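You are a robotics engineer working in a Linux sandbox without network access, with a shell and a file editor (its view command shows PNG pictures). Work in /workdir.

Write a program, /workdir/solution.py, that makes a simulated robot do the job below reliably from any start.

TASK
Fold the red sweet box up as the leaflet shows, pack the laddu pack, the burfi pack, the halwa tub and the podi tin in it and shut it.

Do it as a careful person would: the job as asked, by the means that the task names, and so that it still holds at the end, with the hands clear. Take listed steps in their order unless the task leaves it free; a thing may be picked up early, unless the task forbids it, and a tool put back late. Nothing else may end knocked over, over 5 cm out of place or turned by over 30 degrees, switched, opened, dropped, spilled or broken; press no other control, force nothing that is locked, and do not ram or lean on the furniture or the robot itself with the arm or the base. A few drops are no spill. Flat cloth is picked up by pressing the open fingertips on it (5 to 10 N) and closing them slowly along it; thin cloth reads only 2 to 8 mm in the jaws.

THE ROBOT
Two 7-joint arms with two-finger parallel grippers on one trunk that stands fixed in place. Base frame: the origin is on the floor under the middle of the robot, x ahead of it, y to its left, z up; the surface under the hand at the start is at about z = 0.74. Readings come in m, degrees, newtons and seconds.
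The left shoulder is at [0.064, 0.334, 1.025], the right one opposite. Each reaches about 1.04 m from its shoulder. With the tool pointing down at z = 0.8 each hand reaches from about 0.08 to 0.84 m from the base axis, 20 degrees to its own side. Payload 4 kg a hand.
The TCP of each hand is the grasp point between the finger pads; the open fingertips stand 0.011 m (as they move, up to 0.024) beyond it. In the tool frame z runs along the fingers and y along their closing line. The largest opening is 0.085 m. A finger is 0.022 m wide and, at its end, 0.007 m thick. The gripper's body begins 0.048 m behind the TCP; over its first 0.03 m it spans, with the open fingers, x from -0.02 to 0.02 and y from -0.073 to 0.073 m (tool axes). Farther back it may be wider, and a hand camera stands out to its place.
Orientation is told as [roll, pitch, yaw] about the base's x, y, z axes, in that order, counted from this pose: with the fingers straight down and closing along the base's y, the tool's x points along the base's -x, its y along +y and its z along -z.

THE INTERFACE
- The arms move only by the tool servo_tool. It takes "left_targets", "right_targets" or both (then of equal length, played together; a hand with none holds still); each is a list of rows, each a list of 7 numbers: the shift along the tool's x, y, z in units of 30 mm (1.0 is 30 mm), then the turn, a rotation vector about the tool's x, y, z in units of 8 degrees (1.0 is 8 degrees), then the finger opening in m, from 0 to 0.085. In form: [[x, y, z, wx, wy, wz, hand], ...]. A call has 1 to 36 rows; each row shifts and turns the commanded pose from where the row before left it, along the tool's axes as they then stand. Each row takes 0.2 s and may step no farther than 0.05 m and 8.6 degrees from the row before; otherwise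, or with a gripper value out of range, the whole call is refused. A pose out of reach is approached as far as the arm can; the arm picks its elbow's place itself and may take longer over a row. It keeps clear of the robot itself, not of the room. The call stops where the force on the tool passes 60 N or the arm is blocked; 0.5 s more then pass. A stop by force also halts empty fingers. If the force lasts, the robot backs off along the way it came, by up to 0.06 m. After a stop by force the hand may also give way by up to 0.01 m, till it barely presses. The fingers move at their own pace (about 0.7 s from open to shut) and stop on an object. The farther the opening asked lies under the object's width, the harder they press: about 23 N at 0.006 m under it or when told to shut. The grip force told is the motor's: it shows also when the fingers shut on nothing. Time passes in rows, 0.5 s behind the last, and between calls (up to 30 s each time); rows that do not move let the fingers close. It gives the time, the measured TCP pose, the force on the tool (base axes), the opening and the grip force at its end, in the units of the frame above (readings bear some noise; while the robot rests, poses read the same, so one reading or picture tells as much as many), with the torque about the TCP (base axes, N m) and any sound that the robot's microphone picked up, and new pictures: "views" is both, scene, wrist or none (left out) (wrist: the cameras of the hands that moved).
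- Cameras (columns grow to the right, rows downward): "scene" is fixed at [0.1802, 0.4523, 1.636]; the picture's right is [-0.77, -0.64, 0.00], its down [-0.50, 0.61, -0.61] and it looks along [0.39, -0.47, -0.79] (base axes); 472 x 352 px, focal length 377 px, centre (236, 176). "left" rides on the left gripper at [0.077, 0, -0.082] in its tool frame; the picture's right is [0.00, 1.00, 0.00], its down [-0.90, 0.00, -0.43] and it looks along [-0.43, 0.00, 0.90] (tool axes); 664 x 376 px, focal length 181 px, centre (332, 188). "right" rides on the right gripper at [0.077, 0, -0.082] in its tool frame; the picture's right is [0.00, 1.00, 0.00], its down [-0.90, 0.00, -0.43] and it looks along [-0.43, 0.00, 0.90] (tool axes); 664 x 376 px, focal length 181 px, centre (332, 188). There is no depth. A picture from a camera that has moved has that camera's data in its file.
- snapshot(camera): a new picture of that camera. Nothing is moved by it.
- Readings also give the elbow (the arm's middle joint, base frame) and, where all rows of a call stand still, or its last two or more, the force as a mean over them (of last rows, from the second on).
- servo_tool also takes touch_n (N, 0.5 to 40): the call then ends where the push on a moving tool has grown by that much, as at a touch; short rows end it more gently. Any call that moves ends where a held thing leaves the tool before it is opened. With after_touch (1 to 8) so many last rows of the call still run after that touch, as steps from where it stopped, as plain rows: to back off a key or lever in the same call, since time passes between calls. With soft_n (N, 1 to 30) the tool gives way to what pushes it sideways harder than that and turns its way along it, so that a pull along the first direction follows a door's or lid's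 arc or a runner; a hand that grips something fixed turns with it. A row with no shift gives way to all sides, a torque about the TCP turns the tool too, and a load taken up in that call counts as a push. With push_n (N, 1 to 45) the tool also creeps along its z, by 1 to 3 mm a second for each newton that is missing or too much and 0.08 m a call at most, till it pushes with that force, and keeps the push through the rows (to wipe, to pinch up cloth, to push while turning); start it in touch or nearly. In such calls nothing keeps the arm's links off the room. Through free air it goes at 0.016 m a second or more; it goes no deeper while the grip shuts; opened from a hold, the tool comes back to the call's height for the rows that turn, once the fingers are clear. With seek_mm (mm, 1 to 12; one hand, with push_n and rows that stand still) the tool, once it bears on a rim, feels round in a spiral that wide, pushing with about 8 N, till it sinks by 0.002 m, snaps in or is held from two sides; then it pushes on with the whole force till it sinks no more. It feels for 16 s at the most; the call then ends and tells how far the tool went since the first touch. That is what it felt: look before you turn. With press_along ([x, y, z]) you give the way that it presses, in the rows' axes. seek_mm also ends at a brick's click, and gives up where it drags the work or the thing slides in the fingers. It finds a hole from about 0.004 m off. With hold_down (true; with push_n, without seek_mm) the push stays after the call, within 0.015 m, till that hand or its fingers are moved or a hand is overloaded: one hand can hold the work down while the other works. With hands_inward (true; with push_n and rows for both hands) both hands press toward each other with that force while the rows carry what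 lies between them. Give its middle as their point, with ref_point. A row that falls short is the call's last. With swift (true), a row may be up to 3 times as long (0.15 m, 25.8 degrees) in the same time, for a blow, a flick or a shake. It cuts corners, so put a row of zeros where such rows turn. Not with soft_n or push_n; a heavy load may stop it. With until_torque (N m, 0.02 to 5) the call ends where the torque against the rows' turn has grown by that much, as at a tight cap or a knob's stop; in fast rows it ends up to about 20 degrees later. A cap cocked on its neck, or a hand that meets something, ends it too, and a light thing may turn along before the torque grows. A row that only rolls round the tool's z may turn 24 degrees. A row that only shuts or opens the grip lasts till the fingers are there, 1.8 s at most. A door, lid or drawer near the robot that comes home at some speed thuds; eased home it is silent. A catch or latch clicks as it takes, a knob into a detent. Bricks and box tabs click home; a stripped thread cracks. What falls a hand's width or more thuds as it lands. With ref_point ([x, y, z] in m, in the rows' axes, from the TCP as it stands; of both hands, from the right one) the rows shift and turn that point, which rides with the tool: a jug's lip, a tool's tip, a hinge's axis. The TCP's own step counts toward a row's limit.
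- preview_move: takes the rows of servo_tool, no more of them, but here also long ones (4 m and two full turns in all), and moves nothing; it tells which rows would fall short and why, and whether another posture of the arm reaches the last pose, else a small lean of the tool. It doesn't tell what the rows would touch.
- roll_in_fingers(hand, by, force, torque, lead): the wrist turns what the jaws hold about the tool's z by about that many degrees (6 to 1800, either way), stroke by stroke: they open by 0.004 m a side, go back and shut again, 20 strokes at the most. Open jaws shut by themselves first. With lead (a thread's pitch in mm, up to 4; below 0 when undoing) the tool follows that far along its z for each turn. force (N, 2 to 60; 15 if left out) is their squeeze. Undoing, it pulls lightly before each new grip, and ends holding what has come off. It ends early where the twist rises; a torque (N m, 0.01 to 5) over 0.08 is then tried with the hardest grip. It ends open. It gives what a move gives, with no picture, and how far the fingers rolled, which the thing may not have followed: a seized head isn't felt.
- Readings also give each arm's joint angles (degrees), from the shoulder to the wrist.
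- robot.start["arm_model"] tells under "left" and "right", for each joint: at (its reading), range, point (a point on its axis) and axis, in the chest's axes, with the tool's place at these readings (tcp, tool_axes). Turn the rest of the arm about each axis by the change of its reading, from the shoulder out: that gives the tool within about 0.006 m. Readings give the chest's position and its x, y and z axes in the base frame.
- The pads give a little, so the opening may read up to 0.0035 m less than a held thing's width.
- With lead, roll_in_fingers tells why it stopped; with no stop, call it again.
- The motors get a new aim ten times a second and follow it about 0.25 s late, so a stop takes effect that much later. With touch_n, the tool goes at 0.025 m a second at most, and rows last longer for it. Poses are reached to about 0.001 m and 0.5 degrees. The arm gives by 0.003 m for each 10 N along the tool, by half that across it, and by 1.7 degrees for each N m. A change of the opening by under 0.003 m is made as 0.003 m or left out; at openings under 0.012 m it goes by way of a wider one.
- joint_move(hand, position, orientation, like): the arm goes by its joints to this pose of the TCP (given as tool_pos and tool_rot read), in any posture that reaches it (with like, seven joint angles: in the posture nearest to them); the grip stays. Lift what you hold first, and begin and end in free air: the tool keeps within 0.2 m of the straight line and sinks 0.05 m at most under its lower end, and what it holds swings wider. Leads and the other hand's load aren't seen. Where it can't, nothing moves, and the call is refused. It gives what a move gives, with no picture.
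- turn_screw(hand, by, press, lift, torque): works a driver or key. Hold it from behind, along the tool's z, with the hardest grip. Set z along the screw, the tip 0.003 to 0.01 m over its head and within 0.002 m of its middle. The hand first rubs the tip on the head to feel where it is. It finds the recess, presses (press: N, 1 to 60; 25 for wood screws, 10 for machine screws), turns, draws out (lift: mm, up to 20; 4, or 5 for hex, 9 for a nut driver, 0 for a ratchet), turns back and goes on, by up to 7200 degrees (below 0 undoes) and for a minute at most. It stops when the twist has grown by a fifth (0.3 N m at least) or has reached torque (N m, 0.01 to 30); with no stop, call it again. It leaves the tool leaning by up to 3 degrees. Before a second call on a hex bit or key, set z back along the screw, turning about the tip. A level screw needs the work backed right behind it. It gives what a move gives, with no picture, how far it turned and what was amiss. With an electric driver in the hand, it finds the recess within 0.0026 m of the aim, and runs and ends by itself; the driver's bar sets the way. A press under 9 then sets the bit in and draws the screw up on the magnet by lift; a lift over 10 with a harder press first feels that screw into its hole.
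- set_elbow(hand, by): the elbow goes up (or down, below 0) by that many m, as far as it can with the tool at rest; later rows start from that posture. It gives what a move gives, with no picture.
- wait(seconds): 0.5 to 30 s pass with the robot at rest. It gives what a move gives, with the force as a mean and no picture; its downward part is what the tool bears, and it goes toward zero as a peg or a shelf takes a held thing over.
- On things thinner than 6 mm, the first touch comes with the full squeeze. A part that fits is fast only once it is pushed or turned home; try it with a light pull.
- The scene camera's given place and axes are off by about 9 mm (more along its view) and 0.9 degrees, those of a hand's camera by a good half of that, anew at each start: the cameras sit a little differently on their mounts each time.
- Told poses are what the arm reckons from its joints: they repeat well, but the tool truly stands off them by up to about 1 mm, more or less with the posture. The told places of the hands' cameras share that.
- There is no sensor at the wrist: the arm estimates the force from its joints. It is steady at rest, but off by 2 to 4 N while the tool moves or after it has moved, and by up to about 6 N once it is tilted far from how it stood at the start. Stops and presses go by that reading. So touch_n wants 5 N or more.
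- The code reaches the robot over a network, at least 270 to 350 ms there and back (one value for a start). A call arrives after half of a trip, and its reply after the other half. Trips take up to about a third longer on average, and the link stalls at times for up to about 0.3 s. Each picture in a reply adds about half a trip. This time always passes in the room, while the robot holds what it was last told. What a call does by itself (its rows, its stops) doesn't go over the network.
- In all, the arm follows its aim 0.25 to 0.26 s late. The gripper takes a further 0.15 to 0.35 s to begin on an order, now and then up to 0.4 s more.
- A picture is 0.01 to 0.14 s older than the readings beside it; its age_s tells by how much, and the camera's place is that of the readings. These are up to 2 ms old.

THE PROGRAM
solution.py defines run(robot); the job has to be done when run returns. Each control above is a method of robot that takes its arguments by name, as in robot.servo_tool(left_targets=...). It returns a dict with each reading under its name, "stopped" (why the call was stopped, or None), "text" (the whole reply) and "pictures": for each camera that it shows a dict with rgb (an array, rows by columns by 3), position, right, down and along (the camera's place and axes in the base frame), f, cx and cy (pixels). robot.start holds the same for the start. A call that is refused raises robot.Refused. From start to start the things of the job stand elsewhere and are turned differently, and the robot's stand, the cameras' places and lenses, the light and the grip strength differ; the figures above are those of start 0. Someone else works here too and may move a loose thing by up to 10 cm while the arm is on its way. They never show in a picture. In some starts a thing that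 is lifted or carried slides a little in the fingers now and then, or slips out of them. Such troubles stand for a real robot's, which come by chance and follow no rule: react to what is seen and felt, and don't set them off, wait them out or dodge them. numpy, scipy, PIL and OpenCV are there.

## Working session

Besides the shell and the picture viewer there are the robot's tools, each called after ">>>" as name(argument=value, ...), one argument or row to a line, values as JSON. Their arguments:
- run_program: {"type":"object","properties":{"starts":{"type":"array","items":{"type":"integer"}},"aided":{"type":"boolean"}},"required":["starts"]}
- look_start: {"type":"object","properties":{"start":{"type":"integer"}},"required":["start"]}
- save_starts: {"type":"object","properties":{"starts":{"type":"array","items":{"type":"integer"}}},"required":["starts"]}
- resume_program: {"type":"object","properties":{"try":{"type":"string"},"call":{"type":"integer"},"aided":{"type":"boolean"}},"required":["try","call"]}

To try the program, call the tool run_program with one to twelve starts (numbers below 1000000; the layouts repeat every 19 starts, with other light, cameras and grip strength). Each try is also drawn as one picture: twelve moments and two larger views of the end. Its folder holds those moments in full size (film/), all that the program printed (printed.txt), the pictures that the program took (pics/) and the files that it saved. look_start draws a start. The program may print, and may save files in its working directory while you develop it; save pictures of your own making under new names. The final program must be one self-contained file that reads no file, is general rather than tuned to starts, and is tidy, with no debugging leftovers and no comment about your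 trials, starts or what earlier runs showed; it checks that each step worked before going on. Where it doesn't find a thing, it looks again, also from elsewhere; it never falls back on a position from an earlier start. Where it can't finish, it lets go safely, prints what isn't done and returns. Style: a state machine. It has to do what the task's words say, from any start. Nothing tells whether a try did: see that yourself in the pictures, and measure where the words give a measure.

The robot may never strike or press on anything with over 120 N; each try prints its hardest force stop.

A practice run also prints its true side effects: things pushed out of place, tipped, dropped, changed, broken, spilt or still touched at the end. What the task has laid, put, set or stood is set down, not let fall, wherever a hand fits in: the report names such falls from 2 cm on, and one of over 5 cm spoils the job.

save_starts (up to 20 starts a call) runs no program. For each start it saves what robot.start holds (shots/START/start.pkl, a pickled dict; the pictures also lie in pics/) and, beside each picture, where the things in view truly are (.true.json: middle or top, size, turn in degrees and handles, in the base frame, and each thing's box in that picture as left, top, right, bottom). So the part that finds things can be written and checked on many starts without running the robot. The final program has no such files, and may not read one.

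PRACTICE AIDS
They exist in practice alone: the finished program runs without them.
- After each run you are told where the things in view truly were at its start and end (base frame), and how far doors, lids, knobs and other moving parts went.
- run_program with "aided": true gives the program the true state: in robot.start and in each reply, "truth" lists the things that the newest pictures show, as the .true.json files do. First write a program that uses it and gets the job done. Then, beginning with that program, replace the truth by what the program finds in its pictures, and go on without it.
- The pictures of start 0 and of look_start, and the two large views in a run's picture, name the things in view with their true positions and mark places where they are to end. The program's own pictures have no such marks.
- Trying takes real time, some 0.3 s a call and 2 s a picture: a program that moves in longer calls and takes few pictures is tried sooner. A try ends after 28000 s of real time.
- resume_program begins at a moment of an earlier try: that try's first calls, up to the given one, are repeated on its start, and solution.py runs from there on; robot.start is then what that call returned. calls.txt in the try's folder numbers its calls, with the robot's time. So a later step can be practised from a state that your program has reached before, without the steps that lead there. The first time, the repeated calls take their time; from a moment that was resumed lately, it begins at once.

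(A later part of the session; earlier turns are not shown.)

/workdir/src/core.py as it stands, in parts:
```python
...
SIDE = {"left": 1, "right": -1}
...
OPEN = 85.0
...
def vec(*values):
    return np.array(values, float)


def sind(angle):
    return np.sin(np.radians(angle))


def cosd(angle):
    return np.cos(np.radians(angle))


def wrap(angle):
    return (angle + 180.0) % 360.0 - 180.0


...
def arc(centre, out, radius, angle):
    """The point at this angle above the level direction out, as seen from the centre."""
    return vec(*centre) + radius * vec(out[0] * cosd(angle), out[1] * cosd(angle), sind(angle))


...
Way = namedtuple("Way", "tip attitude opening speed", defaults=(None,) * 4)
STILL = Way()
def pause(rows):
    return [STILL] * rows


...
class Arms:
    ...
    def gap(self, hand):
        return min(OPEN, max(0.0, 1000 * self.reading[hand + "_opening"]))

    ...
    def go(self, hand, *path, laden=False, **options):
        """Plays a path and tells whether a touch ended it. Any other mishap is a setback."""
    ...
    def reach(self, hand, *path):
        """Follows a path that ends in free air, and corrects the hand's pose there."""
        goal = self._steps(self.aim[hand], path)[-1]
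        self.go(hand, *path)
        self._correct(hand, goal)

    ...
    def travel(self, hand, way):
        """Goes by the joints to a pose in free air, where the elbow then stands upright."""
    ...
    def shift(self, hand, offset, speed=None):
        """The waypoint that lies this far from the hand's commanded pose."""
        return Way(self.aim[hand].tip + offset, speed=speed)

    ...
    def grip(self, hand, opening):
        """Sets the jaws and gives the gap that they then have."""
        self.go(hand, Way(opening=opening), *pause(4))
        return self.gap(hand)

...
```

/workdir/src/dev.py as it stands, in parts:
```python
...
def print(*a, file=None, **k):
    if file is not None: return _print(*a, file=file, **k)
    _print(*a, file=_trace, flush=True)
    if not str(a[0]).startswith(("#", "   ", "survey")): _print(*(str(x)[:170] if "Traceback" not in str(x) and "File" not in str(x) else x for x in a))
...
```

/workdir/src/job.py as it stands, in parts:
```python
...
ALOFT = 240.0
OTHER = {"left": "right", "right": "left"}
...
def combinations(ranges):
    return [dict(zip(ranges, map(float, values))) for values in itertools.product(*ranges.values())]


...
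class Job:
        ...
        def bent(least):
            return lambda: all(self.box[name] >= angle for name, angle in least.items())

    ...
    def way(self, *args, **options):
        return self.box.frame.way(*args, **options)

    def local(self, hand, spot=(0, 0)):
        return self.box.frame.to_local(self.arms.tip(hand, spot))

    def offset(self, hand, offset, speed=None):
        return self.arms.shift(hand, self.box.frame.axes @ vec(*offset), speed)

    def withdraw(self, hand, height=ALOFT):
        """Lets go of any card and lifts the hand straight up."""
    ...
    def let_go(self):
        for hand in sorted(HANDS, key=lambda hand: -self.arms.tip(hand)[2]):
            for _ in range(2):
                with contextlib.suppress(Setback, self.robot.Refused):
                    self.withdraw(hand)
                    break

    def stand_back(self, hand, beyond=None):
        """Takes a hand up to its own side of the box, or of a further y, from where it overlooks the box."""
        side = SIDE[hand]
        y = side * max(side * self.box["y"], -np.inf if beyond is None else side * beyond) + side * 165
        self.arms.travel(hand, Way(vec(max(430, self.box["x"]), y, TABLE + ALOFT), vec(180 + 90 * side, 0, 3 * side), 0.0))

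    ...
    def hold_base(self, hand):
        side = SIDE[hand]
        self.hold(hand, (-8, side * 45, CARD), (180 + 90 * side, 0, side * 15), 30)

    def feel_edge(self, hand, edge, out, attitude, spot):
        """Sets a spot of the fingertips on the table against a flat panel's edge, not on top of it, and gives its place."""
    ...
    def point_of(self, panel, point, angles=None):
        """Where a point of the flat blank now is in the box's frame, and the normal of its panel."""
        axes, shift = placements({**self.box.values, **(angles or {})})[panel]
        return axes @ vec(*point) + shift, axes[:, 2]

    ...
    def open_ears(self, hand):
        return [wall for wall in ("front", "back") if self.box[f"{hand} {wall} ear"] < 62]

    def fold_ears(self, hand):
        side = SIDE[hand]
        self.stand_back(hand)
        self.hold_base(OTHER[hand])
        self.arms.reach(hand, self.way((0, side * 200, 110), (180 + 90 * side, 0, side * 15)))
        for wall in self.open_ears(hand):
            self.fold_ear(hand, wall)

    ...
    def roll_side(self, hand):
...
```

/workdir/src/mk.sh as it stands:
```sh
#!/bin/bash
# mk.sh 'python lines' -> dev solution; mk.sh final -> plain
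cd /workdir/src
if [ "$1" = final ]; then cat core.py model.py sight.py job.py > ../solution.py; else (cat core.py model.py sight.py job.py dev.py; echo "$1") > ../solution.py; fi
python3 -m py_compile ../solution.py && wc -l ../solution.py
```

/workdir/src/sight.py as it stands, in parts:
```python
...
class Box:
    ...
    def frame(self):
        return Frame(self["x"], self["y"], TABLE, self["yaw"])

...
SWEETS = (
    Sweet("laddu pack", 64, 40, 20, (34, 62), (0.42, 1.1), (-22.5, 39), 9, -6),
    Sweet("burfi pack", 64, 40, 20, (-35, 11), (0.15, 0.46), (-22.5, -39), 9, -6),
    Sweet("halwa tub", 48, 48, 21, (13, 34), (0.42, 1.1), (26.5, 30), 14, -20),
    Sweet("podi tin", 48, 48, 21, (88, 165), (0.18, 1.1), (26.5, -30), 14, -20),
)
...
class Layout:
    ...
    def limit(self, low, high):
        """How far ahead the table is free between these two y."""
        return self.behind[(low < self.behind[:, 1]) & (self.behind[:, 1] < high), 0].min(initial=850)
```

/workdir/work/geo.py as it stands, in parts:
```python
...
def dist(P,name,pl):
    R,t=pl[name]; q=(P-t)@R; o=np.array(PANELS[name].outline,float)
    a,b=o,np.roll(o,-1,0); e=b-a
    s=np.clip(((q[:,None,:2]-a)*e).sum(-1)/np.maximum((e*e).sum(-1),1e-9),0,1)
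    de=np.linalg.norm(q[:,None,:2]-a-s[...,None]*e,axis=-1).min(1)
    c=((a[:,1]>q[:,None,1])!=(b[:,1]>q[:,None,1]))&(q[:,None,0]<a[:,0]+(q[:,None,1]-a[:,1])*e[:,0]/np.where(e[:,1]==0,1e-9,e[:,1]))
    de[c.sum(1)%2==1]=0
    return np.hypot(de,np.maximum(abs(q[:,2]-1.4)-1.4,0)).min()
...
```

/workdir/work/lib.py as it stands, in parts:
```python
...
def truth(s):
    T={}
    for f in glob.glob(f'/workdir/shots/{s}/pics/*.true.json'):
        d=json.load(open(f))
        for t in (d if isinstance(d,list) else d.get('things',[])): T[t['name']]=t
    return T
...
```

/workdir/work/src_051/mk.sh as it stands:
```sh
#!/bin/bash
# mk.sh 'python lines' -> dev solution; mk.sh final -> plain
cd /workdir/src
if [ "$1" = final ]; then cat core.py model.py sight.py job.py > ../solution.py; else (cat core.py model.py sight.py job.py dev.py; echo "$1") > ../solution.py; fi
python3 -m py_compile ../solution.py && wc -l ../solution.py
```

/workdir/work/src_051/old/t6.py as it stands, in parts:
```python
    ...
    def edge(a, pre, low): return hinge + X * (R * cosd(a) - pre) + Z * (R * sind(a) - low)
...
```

View /workdir/work/s.png

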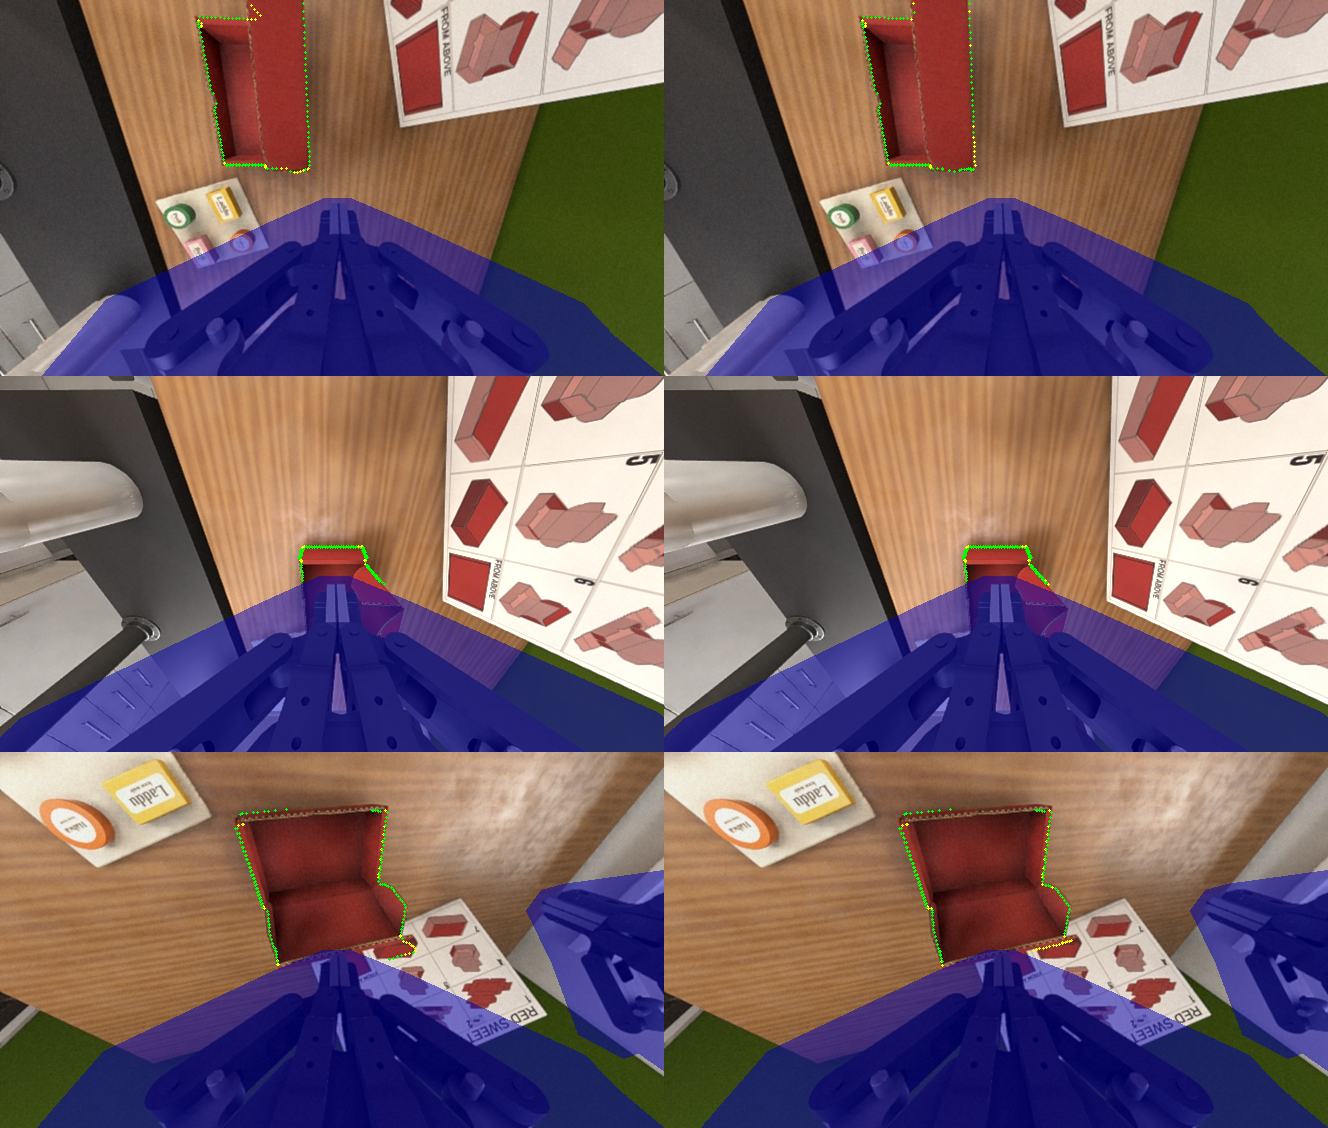

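```bash
cd /workdir; cat runs/053_start17/trace.txt | cut -c1-150; grep -n "feel_edge<roll_side" runs/053_start17/log.txt | cut -c1-120 | sed -n '1,16p;56,80p'
```

```text
survey box 484 286 -72.9 true [485. 288. -73.] edge 290.0 tray -31.5 leaf [850, 785, 770, 755, 740] {'first': (398, 245), 'back': (398, 245), 'open': 
   sweets [[0.0, 0.0], [-1.0, 0.0], [-2.0, 0.0], [-0.0, 0.0]] [array([  0.3,  -2. , -11.4,   0.3,  -0.2,   0.1]), array([ 0.4,  1.5, -1. , -0.6, -0.1,
#28 105s move the box: x=453 y=287 yaw=-72 
#45 158s move the box: x=414 y=273 yaw=-35 
#61 226s move the box: x=399 y=245 yaw=-5 
#87 277s raise the lid: y=241 lid=24 
      VISION front 26/30 tuck 0/5
#113 336s start the front crease: x=356 y=246 front=30 lid=35 tuck=5 
#125 356s move the box: x=396 lid=32 tuck=0 
#147 403s lift the back wall: back=36 lid=39 tuck=-4 
      VISION tuck -1/-5
#166 453s stand the back wall up: y=243 back=78 lid=-12 
#179 500s move the box: x=459 y=224 back=74 
      VISION tuck -1/-5
#198 566s stand the front wall up: y=230 front=81 
#229 660s fold the right ears in: front=78 RFE=80 RBE=81 
#258 751s fold the left ears in: LFE=81 LBE=81 
Setback in 'roll the right wall over and latch it': the card's edge was not felt.
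#290 823s roll the right wall over:  
Setback in 'roll the right wall over and latch it': the card's edge was not felt.
#322 894s roll the right wall over:  
Setback in 'roll the right wall over and latch it': the card's edge was not felt.
#354 964s roll the right wall over: y=233 
Setback in 'roll the right wall over and latch it': the card's edge was not felt.
#387 1035s roll the right wall over:  
#439 1165s roll the right wall over: x=471 y=242 front=87 back=87 RFE=90 RBE=90 RO=90 RT=92 RI=88 
#460 1206s move the box: x=511 y=99 yaw=0 
#498 1314s roll the left wall over : back=89 LFE=90 LBE=90 LO=90 LT=93 LI=88 
#517 1349s move the box: x=437 RT=88 RI=91 
#539 1422s fold the right wing in: RW=89 
#561 1477s fold the left wing in: LW=89 
      VISION tuck 104/66
#585 1535s fold the tuck flap: tuck=66 
      VISION tuck 108/66
#610 1585s pack the laddu pack:  packed 1
      VISION tuck 114/66
#637 1652s pack the burfi pack: front=90 packed 2
      VISION tuck 115/66
#662 1700s pack the halwa tub:  packed 3
      VISION tuck 115/66
#684 1746s pack the podi tin:  packed 4
      VISION lid 87/91 tuck 98/88
#710 1805s shut the lid: lid=91 tuck=88 
The box is folded, packed and shut.
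wall 2248 s, calls 710
280:267 785 r feel_edge<roll_side<fold_side [  -0.4 -228.3   60. ] g0.0 F [3 1 1]  
281:268 786 r feel_edge<roll_side<fold_side [   0.  -227.4    8.3] g0.0 F [3 1 0]  
282:269 787 r feel<feel_edge<roll_side<fold_side [  -0.8 -228.2    8. ] g0.0 F [3 0 0]  touch
283:270 789 r feel<feel_edge<roll_side<fold_side [  -0.9 -228.1    7.9] g0.0 F [3 1 0]  touch
284:271 790 r feel<feel_edge<roll_side<fold_side [  -0.7 -228.1    7.9] g0.0 F [3 1 0]  touch
285:272 791 r feel_edge<roll_side<fold_side [   0.6 -228.3    8.1] g0.0 F [3 0 0]  
286:273 792 r feel<feel_edge<roll_side<fold_side [   0.1 -228.4    7.8] g0.0 F [ 3 -1  0]  touch
287:274 794 r feel<feel_edge<roll_side<fold_side [   0.2 -228.3    7.8] g0.0 F [3 0 0]  touch
288:275 795 r feel<feel_edge<roll_side<fold_side [   0.2 -228.1    7.9] g0.0 F [3 1 1]  touch
289:276 796 r feel_edge<roll_side<fold_side [   0.2 -228.2    8. ] g0.0 F [3 1 1]  
290:277 798 r feel<feel_edge<roll_side<fold_side [   0.  -228.4    7.9] g0.0 F [3 1 0]  touch
291:278 799 r feel<feel_edge<roll_side<fold_side [   0.1 -228.3    7.9] g0.0 F [4 0 2]  touch
292:279 800 r feel<feel_edge<roll_side<fold_side [   0.3 -228.     7.9] g0.0 F [3 0 0]  touch
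313:299 858 r feel_edge<roll_side<fold_side [   0.8 -226.9   60.2] g0.0 F [ 2  0 -1]  
314:300 859 r _correct<feel_edge<roll_side<fold_side [   0.  -229.3   60.2] g0.0 F [ 2  1 -1]  
315:301 860 r feel_edge<roll_side<fold_side [   0.7 -228.3    8.5] g0.0 F [3 1 1]  
393:377 1016 r feel<feel_edge<roll_side<fold_side [  -0.2 -208.4    2.9] g0.0 F [3 0 3]  
413:396 1069 r feel_edge<roll_side<fold_side [  -0.1 -228.7   60. ] g0.0 F [3 1 1]  
414:397 1070 r feel_edge<roll_side<fold_side [  -1.  -228.2    8.3] g0.0 F [3 1 1]  
415:398 1072 r feel<feel_edge<roll_side<fold_side [  -1.5 -228.7    0. ] g0.0 F [1 1 1]  touch
416:399 1073 r feel_edge<roll_side<fold_side [   0.7 -227.4    0.8] g0.0 F [1 2 1]  
417:400 1074 r feel<feel_edge<roll_side<fold_side [   0.  -217.5    0.4] g0.0 F [2 0 1]  touch
488:469 1240 l feel_edge<roll_side<fold_side [ -0.8 227.8  59.7] g0.0 F [ 0 -1 -2]  
489:470 1241 l feel_edge<roll_side<fold_side [ -0.3 228.    8.6] g0.0 F [-1 -1  0]  
490:471 1242 l feel<feel_edge<roll_side<fold_side [ -0.5 228.3  -0.2] g0.0 F [-2  0 -1]  touch
491:472 1243 l feel_edge<roll_side<fold_side [  0.  228.6   0.1] g0.0 F [-1  0 -3]  
492:473 1245 l feel<feel_edge<roll_side<fold_side [ -0.2 217.3   0.5] g0.0 F [-3  0 -2]  touch
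```

```bash
cd /workdir; for r in runs/052_* runs/053_*; do echo $r $(grep -E "feel<feel_edge" $r/log.txt | sed -E 's/^[0-9]+ [0-9]+ ([lr]) feel<feel_edge<(r...)[a-z_<]* \[ *(-?[0-9.]+) +(-?[0-9.]+) +(-?[0-9.]+) *\].*/\1\2:\3,\4,\5/' | awk -F, '$3<5' | sed -E 's/lrais/L/; s/rroll/r/; s/lroll/l/' | tr '\n' ' '); done
```

```text
runs/052_start0
runs/052_start14
runs/052_start15
runs/052_start17
runs/052_start5
runs/052_start8
runs/053_start1 L:242.3,19.8,3. L:233.3,20.4,3.8 r:-0.6,-228.,0.1 r:-0.4,-218.6,0. l:0.2,227.9,-0.3 l:1.,224.1,-0.1 l:0.1,228.6,-0.1 l:-0.2,216.8,0.2
runs/053_start10 L:243.,20.1,3.8 L:235.2,20.2,4.5 r:-0.1,-228.7,-0.3 r:-0.3,-218.8,0. l:-0.4,227.9,0.3 l:0.3,219.,0.9
runs/053_start12 L:241.2,20.,4.1 L:235.,20.,4.8 r:-0.5,-229.8,0.5 r:-0.6,-219.,0.4 l:-0.,227.8,0. l:0.5,218.1,0.8
runs/053_start14 L:241.8,19.8,4.2 L:241.8,19.3,3.8 r:0.,-227.9,0.6 r:-0.2,-218.6,0.3 l:-1.4,228.5,0. l:0.4,218.4,0.1
runs/053_start17 L:244.3,20.2,3.2 L:234.4,20.,3.7 r:-0.,-227.8,1.7 r:-0.2,-208.4,2.9 r:-1.5,-228.7,0. r:0.,-217.5,0.4 l:-0.5,228.3,-0.2 l:-0.2,217.3,0.5
runs/053_start18 L:243.1,19.5,3.5 L:234.6,19.9,3.9 r:-0.4,-228.9,-0.7 r:0.4,-217.6,-0.4 r:-0.,-227.9,-0.3 r:-0.3,-217.3,0.1 l:-0.3,227.6,-0.2 l:0.8,219.2,0.3
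runs/053_start3 L:243.4,21.1,3.5 L:234.7,19.7,4.1 r:-0.5,-228.4,0.2 r:0.8,-216.2,2.7 r:-0.8,-229.1,0.1 r:0.5,-218.7,0.6 l:-0.4,227.4,-0.1 l:1.3,216.,2.3 l:-0.2,228.6,-0.1 l:0.2,218.3,0.4
runs/053_start5 L:242.9,19.6,4. L:234.,20.2,3.8 r:0.4,-226.6,-0.1 r:0.6,-215.9,2.7 r:-0.3,-227.7,0. r:0.8,-215.,2.9 r:-0.1,-228.1,0.1 r:0.8,-217.8,2.3 r:-1.1,-229.,0.2 r:0.6,-216.3,2.6 r:0.3,-228.2,0.1 r:1.,-215.6,2.8 r:0.,-227.8,0.2 r:0.8,-215.7,2.8 r:-1.,-228.7,0. r:0.,-218.6,0.2 l:0.4,228.,-0.2 l:0.3,217.8,0.3
runs/053_start7 L:241.1,20.1,3.7 L:235.1,20.2,4.6 r:-0.3,-227.2,-0.3 r:-1.6,-218.4,0.1 l:-0.6,227.3,-0.5 l:0.2,225.6,0. l:-0.3,220.2,-0.2
```

```bash
cd /workdir/work; cat > t2.py <<'E'
import pickle,sys,glob
import numpy as np
for d in sorted(glob.glob('/workdir/runs/05[23]_*')):
    D=pickle.load(open(d+'/data.pkl','rb')); last={}; out=[]
    for s in D['snaps']:
        for t in s['truth'] or []:
            if 'red sweet' in t['name'] or any(k in t['name'] for k in('pack','tub','tin')): continue
            p=np.array([*(1000*np.array(t['centre'][:2])),t.get('yaw',0)])
            if t['name'] not in last or np.abs(p-last[t['name']]).max()>1.5:
                out.append(f"{t['name'][:6]}@{s['n']}:{p.round().astype(int).tolist()}"); last[t['name']]=p
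    L=[r for r in D['records'] if 'layout' in r][0]
    print(d[-11:],' '.join(out),'tray',L['layout']['tray'])
E
python3 t2.py; sed -n '265,272p' ../runs/053_start17/calls.txt | cut -c1-300
```

```text
/052_start0 draini@463:[392, -311, 170] tray -205.0
052_start14 draini@5:[320, -113, -75] tray -5.0
052_start15 sweet @221:[746, 78, -97] draini@491:[362, -334, 46] tray -215.0
052_start17 draini@5:[444, -122, 42] tray -31.0
/052_start5 draini@5:[605, -112, -12] tray -10.0
/052_start8 draini@507:[473, -314, 70] tray -205.0
/053_start1 draini@5:[516, -191, 113] tray -80.0
053_start10 draini@5:[413, -174, -133] tray -55.0
053_start12 draini@5:[354, -108, 95] tray -10.0
053_start14 draini@5:[320, -113, -75] tray -5.0
053_start17 draini@5:[444, -122, 42] draini@503:[454, -121, 37] draini@590:[454, -124, 37] tray -31.5
053_start18 draini@5:[373, -137, -46] tray -20.0
/053_start3 draini@5:[382, -190, 134] tray -75.0
/053_start5 draini@5:[605, -112, -12] tray -10.0
/053_start7 draini@5:[538, -164, 40] tray -45.0
265 777.5 s snapshot
266 783.2 s joint_move
267 784.8 s servo_tool
268 786.0 s servo_tool
269 787.4 s servo_tool
270 788.7 s servo_tool
271 790.0 s servo_tool
272 791.1 s servo_tool
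```

```bash
cd /workdir/work; cat > t3.py <<'E'
exec(open('/workdir/work/lib.py').read())
import os
for s in sorted(map(int,os.listdir('/workdir/shots')))[:19]:
    T=truth(s); tr=[t for n,t in T.items() if n.startswith('drain')]
    P=np.array([T[w.name]['centre'][:2] for w in SWEETS if w.name in T])*1000
    if not tr: print(s,'no tray'); continue
    tr=tr[0]; c=1000*np.array(tr['centre'][:2]); ymax=c[1]+85*(abs(cosd(tr['yaw']))+abs(sind(tr['yaw'])))
    m=P.mean(axis=0); d=P-m; est=m[1]+120*(d[:,1]/np.linalg.norm(d,axis=1)).max()
    b=T.get('red sweet box')
    print(s,len(P),c.round(),(m-c).round(),np.linalg.norm(d,axis=1).round(),'true %.0f est %.0f'%(ymax,est), 'box',np.round(1000*np.array(b['centre'][:2])),round(wrap(b['yaw']+90)))
E
python3 t3.py; cat dry.py | head -70
```

```text
0 no tray
1 4 [ 516. -191.] [0. 0.] [62. 62. 63. 63.] true -80 est -82 box [418. 241.] -70
2 4 [ 406. -283.] [0. 0.] [61. 62. 64. 64.] true -164 est -164 box [377.  75.] -4
3 no tray
4 4 [ 448. -164.] [-0.  0.] [61. 61. 63. 63.] true -61 est -60 box [417. 227.] 19
5 4 [ 605. -112.] [ 0. -0.] [62. 61. 64. 63.] true -11 est -10 box [505. 222.] -23
6 4 [ 584. -235.] [0. 0.] [62. 62. 64. 64.] true -115 est -115 box [517. 152.] 113
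7 4 [ 538. -164.] [0. 0.] [62. 62. 63. 63.] true -44 est -44 box [464. 240.] 50
8 4 [ 473. -314.] [-0. -0.] [62. 61. 63. 64.] true -205 est -206 box [443.  10.] 16
9 no tray
10 no tray
11 4 [ 445. -134.] [0. 0.] [62. 62. 64. 64.] true -34 est -37 box [343. 209.] -2
12 no tray
13 no tray
14 no tray
15 no tray
16 4 [ 492. -213.] [ 0. -0.] [62. 61. 64. 64.] true -108 est -111 box [524.  79.] -32
17 no tray
18 4 [ 373. -137.] [0. 0.] [62. 61. 64. 64.] true -17 est -17 box [334. 221.] 9
exec(open('/workdir/work/drylib.py').read())
FIT=Box.fit
tot={}
for n in map(int,sys.argv[1:]):
    st=pickle.load(open(f'/workdir/shots/{n}/start.pkl','rb')); T=truth(n); b=T['red sweet box']; S=site_truth(T)
    find_sweet=lambda v,sw,*a: S.get(sw)
    r=Fake(st); J=Dry(r); J.names=[]; J.mv=[]; r.tag='survey'
    V=[View(st['pictures'][h],J.cameras[h],hulls_of(st)) for h in HANDS]
    Box.fit=FIT; B=Box(x=b['centre'][0]*1000,y=b['centre'][1]*1000,yaw=wrap(b['yaw']+90)).fit(V,cameras=list(J.cameras.values()))[0]; Box.search=lambda *a:B; Box.fit=lambda *a,**k:(B,1)
    J.run()
    print(n,'box %.0f %.0f %.0f'%(B['x'],B['y'],B['yaw']),'edge',J.layout.edge,'tray',J.layout.tray,{k:tuple(int(x) for x in v) for k,v in J.sites.items()},' '.join(J.mv),'calls',r.calls,'t %.0f'%(r.rows*.2+r.calls),'snaps',r.snaps)
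    for k,v in r.worst.items(): tot.setdefault(k,[]).append((n,round(float(v[1]))))
for k,v in tot.items(): print(k,' '.join(f'{a}:{b}' for a,b in v))
```

```bash
cd /workdir/work; cat > t4.py <<'E'
import pickle,glob,numpy as np
E={}
for d in sorted(glob.glob('/workdir/runs/053_*')):
    rec=pickle.load(open(d+'/data.pkl','rb'))['records']
    for a,b in zip(rec,rec[1:]):
        if 'state' in b and 'true' in a:
            for k,v in a['true'].items():
                if 'ear' in k and 60<v<89: E.setdefault(k,[]).append(b['state'][k]-v)
                if b['task'].startswith('shut') and k in('lid',): E.setdefault('shutlid',[]).append(b['state'][k]-v)
                if 'wing' in k and v>60 and b['task'].startswith('fold the') : E.setdefault(k,[]).append(b['state'][k]-v)
for k,v in E.items(): print(k,len(v),np.percentile(v,[0,5,50,95,100]).round(1))
E
python3 t4.py; cd ..; for r in runs/053_*; do echo $r $(grep -E "latch_side" $r/log.txt | grep -v -E "pull_walls|withdraw|grip<" | sed -E 's/^[0-9]+ [0-9]+ ([lr]) ([a-z_]{1,3})[a-z_<]* \[ *(-?[0-9.]+) +(-?[0-9.]+) +(-?[0-9.]+) *\] (g[0-9.]+) F \[[^]]*\] *(.*)/\1\2 z\5 \6 \7;/' | sed -E 's/heard: /!/; s/click/c/g' | cut -c1-40); done
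```

```text
right front ear 25 [-2.  -1.6  1.2  2.6  3.2]
right back ear 25 [-4.6 -4.6 -0.7  1.3  2.2]
left front ear 38 [-9.7 -3.1  2.1  6.2  8.2]
left back ear 35 [-3.8 -1.6  1.4  3.9  4.8]
right wing 29 [-0.3 -0.3  1.7  2.2  2.3]
left wing 21 [-2.5 -1.4  0.1  0.6  0.7]
shutlid 7 [-5.8 -5.5 -3.3 -2.6 -2.5]
runs/053_start1 rlat z47.8 g36.8 ; rlat z24.3 g9.2 ; rpre z24.2 g9.2 ; rlat z13.5 g13.2 !c, c; rlat z15.2 g26.5 ; llat z46.7 g36.8 ; llat z30.1 g22.8 stopped in row 8 (left llat z25.8 g9.2 ; lpre z25.5 g9.2 ; llat z13.3 g12.0 !c, c; llat z14.5 g26.0 ;
runs/053_start10 rlat z46.9 g36.4 ; rlat z26.1 g15.1 ; rpre z18.3 g9.2 ; rlat z14.6 g12.4 ; rlat z14.7 g9.5 ; rpre z14.7 g9.5 ; rlat z14.2 g12.4 ; rlat z12.9 g9.5 !c, c; rpre z13.3 g9.5 ; rlat z12.1 g12.8 ; rlat z13.2 g25.7 ; llat z47.4 g36.7 ; llat z23.9 g10.4 ; lpre z16.6 g9.5 !c, c; llat z12.5 g12.8 ; llat z14. g25.7 ;
runs/053_start12 rlat z49.4 g36.5 ; rlat z24.5 g9.2 ; rpre z20.6 g9.2 ; rlat z13.6 g12.7 !c, c; rlat z14.4 g26.0 ;
runs/053_start14 rlat z49.2 g36.3 ; rlat z25. g9.2 ; rpre z24.4 g9.2 ; rlat z13.8 g13.2 !c, c; rlat z14.7 g26.1 ; llat z47.9 g37.3 ; llat z32.1 g22.1 stopped in row 8 (left llat z31.6 g20.5 ; lpre z31.6 g20.5 ; llat z31.4 g20.5 ; llat z31.3 g20.5 ; lpre z31.3 g20.1 ; llat z30.9 g20.1 ; llat z30.7 g20.1 ; lpre z30.6 g19.5 ; llat z29.8 g20.1 ; llat z29.4 g19.5 ; lpre z29.4 g19.5 ; llat z27.8 g19.5 ; llat z27.3 g19.5 ; lpre z27.3 g19.1 ; llat z26.2 g19.1 ; llat z25.5 g19.1 ; llat z18. g26.4 ; llat z47.7 g54.5 ; llat z41.4 g52.8 ; lpre z40.1 g52.5 ; llat z38.3 g52.5 ; llat z36.7 g52.5 ; lpre z35.7 g52.5 ; llat z32.9 g52.1 ; llat z21.1 g30.0 stopped in row 2 (left llat z49.7 g55.4 ; llat z42.3 g53.5 ; lpre z40. g53.5 ; llat z36.8 g54.1 ; llat z36.1 g54.5 ; lpre z35.6 g54.5 ; llat z34.2 g54.8 ;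 llat z32.8 g55.1 ; lpre z32.5 g55.1 ; llat z29.2 g54.8 ; llat z22.5 g53.1 ; lpre z21.9 g52.5 ; llat z22. g52.5 ; llat z21.8 g52.1 ; lpre z21.5 g51.5 ; llat z21.8 g52.1 ; llat z21.4 g51.5 ; llat z21.4 g50.2 ; llat z48.6 g54.1 ; llat z40.2 g52.1 ; lpre z38.4 g51.5 ; llat z35.8 g51.5 ; llat z33.4 g51.5 ; lpre z18.6 g12.9 ; llat z14.6 g13.2 !c, c; llat z15. g26.1 ;
runs/053_start17 rlat z55.6 g42.7 ; rlat z32.1 g9.5 ; rpre z28.5 g9.1 ; rlat z14.8 g11.5 ; rlat z14.9 g9.5 ; rpre z14.2 g9.5 ; rlat z11.8 g13.3 !c, c; rlat z13. g25.9 ; llat z46.9 g37.4 ; llat z23.8 g9.1 ; lpre z22.9 g9.1 ; llat z12.9 g12.9 !c, c; llat z14.3 g25.9 ;
runs/053_start18 rlat z46.9 g37.2 ; rlat z23.3 g9.2 ; rpre z19.7 g9.2 ; rlat z12.7 g13.2 !c, c; rlat z14.3 g26.0 ; llat z46.3 g38.4 ; llat z30.6 g22.7 stopped in row 8 (left llat z23.9 g10.9 stopped in row 6 (left llat z23.7 g9.2 ; lpre z23.3 g9.2 ; llat z13.4 g13.2 !c, c; llat z14.4 g26.3 ;
runs/053_start3 rlat z46.3 g37.2 ; rlat z26.5 g10.8 ; rpre z25.5 g9.2 ; rlat z13.8 g13.7 !c, c; rlat z15.1 g26.4 ; llat z45.7 g37.6 ; llat z23. g9.2 ; lpre z22.7 g9.2 ; llat z13.5 g12.7 !c, c; llat z15.1 g26.0 ;
runs/053_start5 rlat z48.3 g37.6 ; rlat z26.5 g10.0 ; rpre z25.9 g9.2 ; rlat z14.2 g13.7 !c, c; rlat z15. g26.4 ; llat z47. g36.4 ; llat z25.7 g9.2 ; lpre z20.9 g9.2 ; llat z12.9 g12.4 !c, c; llat z14.1 g26.4 ;
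runs/053_start7 rlat z49.5 g35.6 ; rlat z25.6 g9.2 ; rpre z20. g9.2 ; rlat z12.9 g12.8 !c, c; rlat z13.8 g25.6 ; llat z47.9 g38.0 ; llat z25.4 g9.2 ; lpre z23. g9.2 ; llat z13.2 g12.8 !c, c; llat z14.7 g25.6 ;
```

```bash
cd /workdir/src; cp -r ../src ../work/src_053 2>/dev/null; cat > /tmp/e1.py <<'E'
import sys; sys.path.insert(0,'/workdir/src')
from ed import *
with E('job.py') as r:
    r('''    def feel_edge(self''', '''    def stand_at_edge(self, hand, edge, out, attitude, spot):
        """Sets a spot of the fingertips on the table just outside a flat panel's edge. Gives the edge's place at their height."""
        arms, start = self.arms, vec(*edge, 0) + vec(*out, 0) * 6
        arms.reach(hand, self.way(start + Z * 60, attitude, spot=spot))
        arms.reach(hand, self.way(start + Z * 8, attitude, spot=spot))
        arms.go(hand, self.offset(hand, -Z * 12), touch_n=5)
        start[2] = min(self.local(hand, spot)[2], 0.0) + 0.3
        arms.reach(hand, self.way(start, attitude, spot=spot))
        return vec(*edge, start[2])

''', upto='    def point_of(')
    r('''hinge = self.feel_edge(hand, edge[:2], out, attitude, spot) - X * 162.5''','''hinge = self.stand_at_edge(hand, edge[:2], out, attitude, spot) - X * 162''')
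    r('''hinge = self.feel_edge(hand, edge[:2], out, upright, spot) - Y * side * 55
            arms.go(hand, *(self.way(arc(hinge, out, 55, angle) - Y * side * 6, upright''','''hinge = self.stand_at_edge(hand, edge[:2], out, upright, spot) - Y * side * 55
            arms.go(hand, *(self.way(arc(hinge, out, 55, angle) - Y * side * 7.7, upright''')
    r('''120, 135, 142)), STILL)''','''120, 135, 153)), STILL)''')
    r('''    def fold_ears(self, hand):
        side = SIDE[hand]''','''    def fold_ears(self, hand, walls=()):
        side = SIDE[hand]''')
    r('''for wall in self.open_ears(hand):
            self.fold_ear''','''for wall in walls or self.open_ears(hand):
            self.fold_ear''')
    r('''        if self.open_ears(hand):
            self.fold_ears(hand)
            self.let_go()
        self.stand_back(hand)
        self.hold_base(OTHER[hand])
        if self.box[f"{hand} outer"] < 35:
            self.roll_side(hand)''','''        lying = self.box[f"{hand} outer"] < 35
        if lying and (self.box[f"{hand} inner"] > 22 or self.open_ears(hand)):
            self.fold_ears(hand, ("front", "back"))
            self.let_go()
        self.stand_back(hand)
        self.hold_base(OTHER[hand])
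        if lying:
            self.roll_side(hand)''')
    r('''        """Rolls a side wall up over the ears and down inside, and presses its tabs into their slots."""
''','''        """Rolls a side wall up over the ears and down inside, and presses its tabs into their slots.

        An ear that sticks out blocks the wall, so the ears are folded again if it has been tried and has stayed down.
        """
''')
    r('''        """Straddles a rolled wall''','''        """Straddles a rolled wall that has sprung back, pushes it in with the outer finger and brings the inner one on top."""
        side = SIDE[hand]

        def outer_finger(v, z, lean=(-28, 0), opening=OPEN, speed=8):
            return self.way((20, side * v, z), (180, lean[0], side * lean[1]), opening, speed, (-11, -side * opening / 2))

        self.arms.travel(hand, self.way((0, side * 200, ALOFT), (180, 0, 0), OPEN))
        self.arms.reach(hand, outer_finger(200, 130, (-12, 0), speed=None), outer_finger(165, 110, speed=20))
        self.arms.go(hand, outer_finger(160, 25), outer_finger(130, 34), outer_finger(108, 44), outer_finger(102, 44, (-28, 24)),
                     outer_finger(102, 44, (-28, 24), 46.0), *pause(4))

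''', upto='    def roll_side(')
    r('''            arms.grip(helper, OPEN)
            self.withdraw(helper, 150)
        if arms.gap(hand) < 7:''','''            self.withdraw(helper, 150)
        if not 7 < arms.gap(hand) < 30:''')
    r('''            with contextlib.suppress(Setback):
                arms.go(hand, arms.shift(hand, -Z * 8)._replace(opening=12.5), *pause(4))''','''            loose = arms.gap(hand) + 3.3
            with contextlib.suppress(Setback):
                arms.go(hand, arms.shift(hand, -Z * 8)._replace(opening=loose), *pause(4))''')
    r('''._replace(opening=14.0), Way(opening=26.0), *pause(3))''','''._replace(opening=loose + 1.5), Way(opening=loose + 13.5), *pause(3))''')
    r('''bent({"tuck": 45})''','''bent({"tuck": 25})''')
    r('''bent({"lid": 84})''','''bent({"lid": 83})''')
with E('sight.py') as r:
    r('''        blocked = self.cells[~free''','''        # The sweets stand on the diagonals of the square tray.
        first, second = max(itertools.combinations((frame.origin for frame in sweets), 2), key=lambda pair: math.dist(*pair))
        centre = (first + second) / 2
        self.tray = centre[1] + TRAY_RADIUS * np.abs(first - second).max() / math.dist(first, second)
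        blocked = self.cells[~free & (self.cells[..., 0] > self.edge + 300)]
        self.behind = blocked[np.linalg.norm(blocked - centre, axis=1) > TRAY_RADIUS + 15]

''', upto='    def limit(')
    r('''TRAY = 8.0
''','''TRAY, TRAY_RADIUS = 8.0, 120.0
''')
E
python3 /tmp/e1.py; cat ed.py; grep -n "feel_edge" *.py; sed -n '/def stand_at_edge/,/def point_of/p;/def push_side_upright/,/def roll_side/p' job.py | head -40; tail -22 sight.py
```

```text
"""usage: from ed import *; with E('job.py') as r: r(old,new)"""
import contextlib
@contextlib.contextmanager
def E(name):
    p='/workdir/src/'+name; s=[open(p).read()]
    def rep(a,b,upto=None):
        assert s[0].count(a)==1,(a,s[0].count(a))
        if upto: i=s[0].index(a); j=s[0].index(upto,i); s[0]=s[0][:i]+b+s[0][j:]
        else: s[0]=s[0].replace(a,b)
    yield rep
    open(p,'w').write(s[0])
    def stand_at_edge(self, hand, edge, out, attitude, spot):
        """Sets a spot of the fingertips on the table just outside a flat panel's edge. Gives the edge's place at their height."""
        arms, start = self.arms, vec(*edge, 0) + vec(*out, 0) * 6
        arms.reach(hand, self.way(start + Z * 60, attitude, spot=spot))
        arms.reach(hand, self.way(start + Z * 8, attitude, spot=spot))
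        arms.go(hand, self.offset(hand, -Z * 12), touch_n=5)
        start[2] = min(self.local(hand, spot)[2], 0.0) + 0.3
        arms.reach(hand, self.way(start, attitude, spot=spot))
        return vec(*edge, start[2])

    def point_of(self, panel, point, angles=None):
    def push_side_upright(self, hand):
        """Straddles a rolled wall that has sprung back, pushes it in with the outer finger and brings the inner one on top."""
        side = SIDE[hand]

        def outer_finger(v, z, lean=(-28, 0), opening=OPEN, speed=8):
            return self.way((20, side * v, z), (180, lean[0], side * lean[1]), opening, speed, (-11, -side * opening / 2))

        self.arms.travel(hand, self.way((0, side * 200, ALOFT), (180, 0, 0), OPEN))
        self.arms.reach(hand, outer_finger(200, 130, (-12, 0), speed=None), outer_finger(165, 110, speed=20))
        self.arms.go(hand, outer_finger(160, 25), outer_finger(130, 34), outer_finger(108, 44), outer_finger(102, 44, (-28, 24)),
                     outer_finger(102, 44, (-28, 24), 46.0), *pause(4))

    def roll_side(self, hand):

    def __init__(self, views, box, sweets):
        self.cells = level_grid(vec(450, 0), 600, self.CELL, TABLE)
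        free = np.zeros(self.cells.shape[:2], np.uint8)
        for view in views:
            ground = view.wood | view.clear & (box.mask(view, box.placed()) > 0)
            free |= (view.sample(ground, view.project(self.cells)) > 0.5) & (view.depth(self.cells) > 100)
        free = cv2.morphologyEx(cv2.morphologyEx(free, cv2.MORPH_OPEN, np.ones((3, 3))), cv2.MORPH_CLOSE, np.ones((3, 3)))
        _, parts, stats, _ = cv2.connectedComponentsWithStats(free, connectivity=4)
        free = parts == 1 + stats[1:, cv2.CC_STAT_AREA].argmax()
        xs, ys = self.cells[:, 0, 0], self.cells[0, :, 1]
        self.edge = np.median(xs[free[:, (0 < ys) & (ys < 300)].argmax(axis=0)])
        # The sweets stand on the diagonals of the square tray.
        first, second = max(itertools.combinations((frame.origin for frame in sweets), 2), key=lambda pair: math.dist(*pair))
        centre = (first + second) / 2
        self.tray = centre[1] + TRAY_RADIUS * np.abs(first - second).max() / math.dist(first, second)
        blocked = self.cells[~free & (self.cells[..., 0] > self.edge + 300)]
        self.behind = blocked[np.linalg.norm(blocked - centre, axis=1) > TRAY_RADIUS + 15]

    def limit(self, low, high):
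        """How far ahead the table is free between these two y."""
        return self.behind[(low < self.behind[:, 1]) & (self.behind[:, 1] < high), 0].min(initial=850)
```

```bash
cd /workdir/work; timeout 550 python3 dry.py 4 11 16 18 2>&1 | cut -c1-220 | tail -30; cd ../src; ./mk.sh 'TRUST=False'
```

```text
The box is folded, packed and shut.
4 box 414 224 18 edge 285.0 tray -60.4343618522886 {'first': (393, 245), 'back': (393, 245), 'open': (460, 194), 'far': (510, 90), 'near': (440, 90)} s36 r-18 s19 s84 calls 472 t 1092 snaps 112
The box is folded, packed and shut.
11 box 346 207 -2 edge 295.0 tray -33.86424682979211 {'first': (403, 245), 'back': (403, 245), 'open': (460, 221), 'far': (513, 96), 'near': (440, 96)} s68 s62 calls 444 t 1040 snaps 104
The box is folded, packed and shut.
16 box 516 80 -32 edge 335.0 tray -109.1376901716564 {'first': (443, 245), 'back': (410, 245), 'open': (480, 145), 'far': (510, 90), 'near': (440, 90)} s167 r32 s105 s33 s121 calls 486 t 1128 snaps 116
The box is folded, packed and shut.
18 box 338 213 9 edge 210.0 tray -17.01487726264085 {'first': (325, 245), 'back': (325, 245), 'open': (460, 237), 'far': (521, 112), 'near': (440, 112)} r-9 s27 s135 calls 462 t 1073 snaps 108
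('fold the right ears in', 'fold_ear', 'r.j6') 4:5 11:6 16:4 18:8
('fold the right ears in', 'fold_ear', 'r.j7') 4:-175 11:-179 16:-170 18:-171
('fold the left ears in', 'fold_ear', 'l.ey') 4:491 11:503 18:515
('roll the left wall ove', 'latch_side', 'l.j7') 4:-183 11:-183 16:-183 18:-183
('roll the left wall ove', 'withdraw', 'l.j7') 4:-181 11:-181 16:-181 18:-181
('fold the tuck flap', 'fold_tuck', 'hands') 4:9 11:9 16:9 18:9
('pack the laddu pack', 'withdraw', 'hands') 4:16 11:16 16:16 18:16
('shut the lid', 'shut', 'hands') 4:13 11:13 16:13 18:13
('fold the left ears in', 'withdraw', 'l.ey') 11:488 18:497
1596 ../solution.py
```

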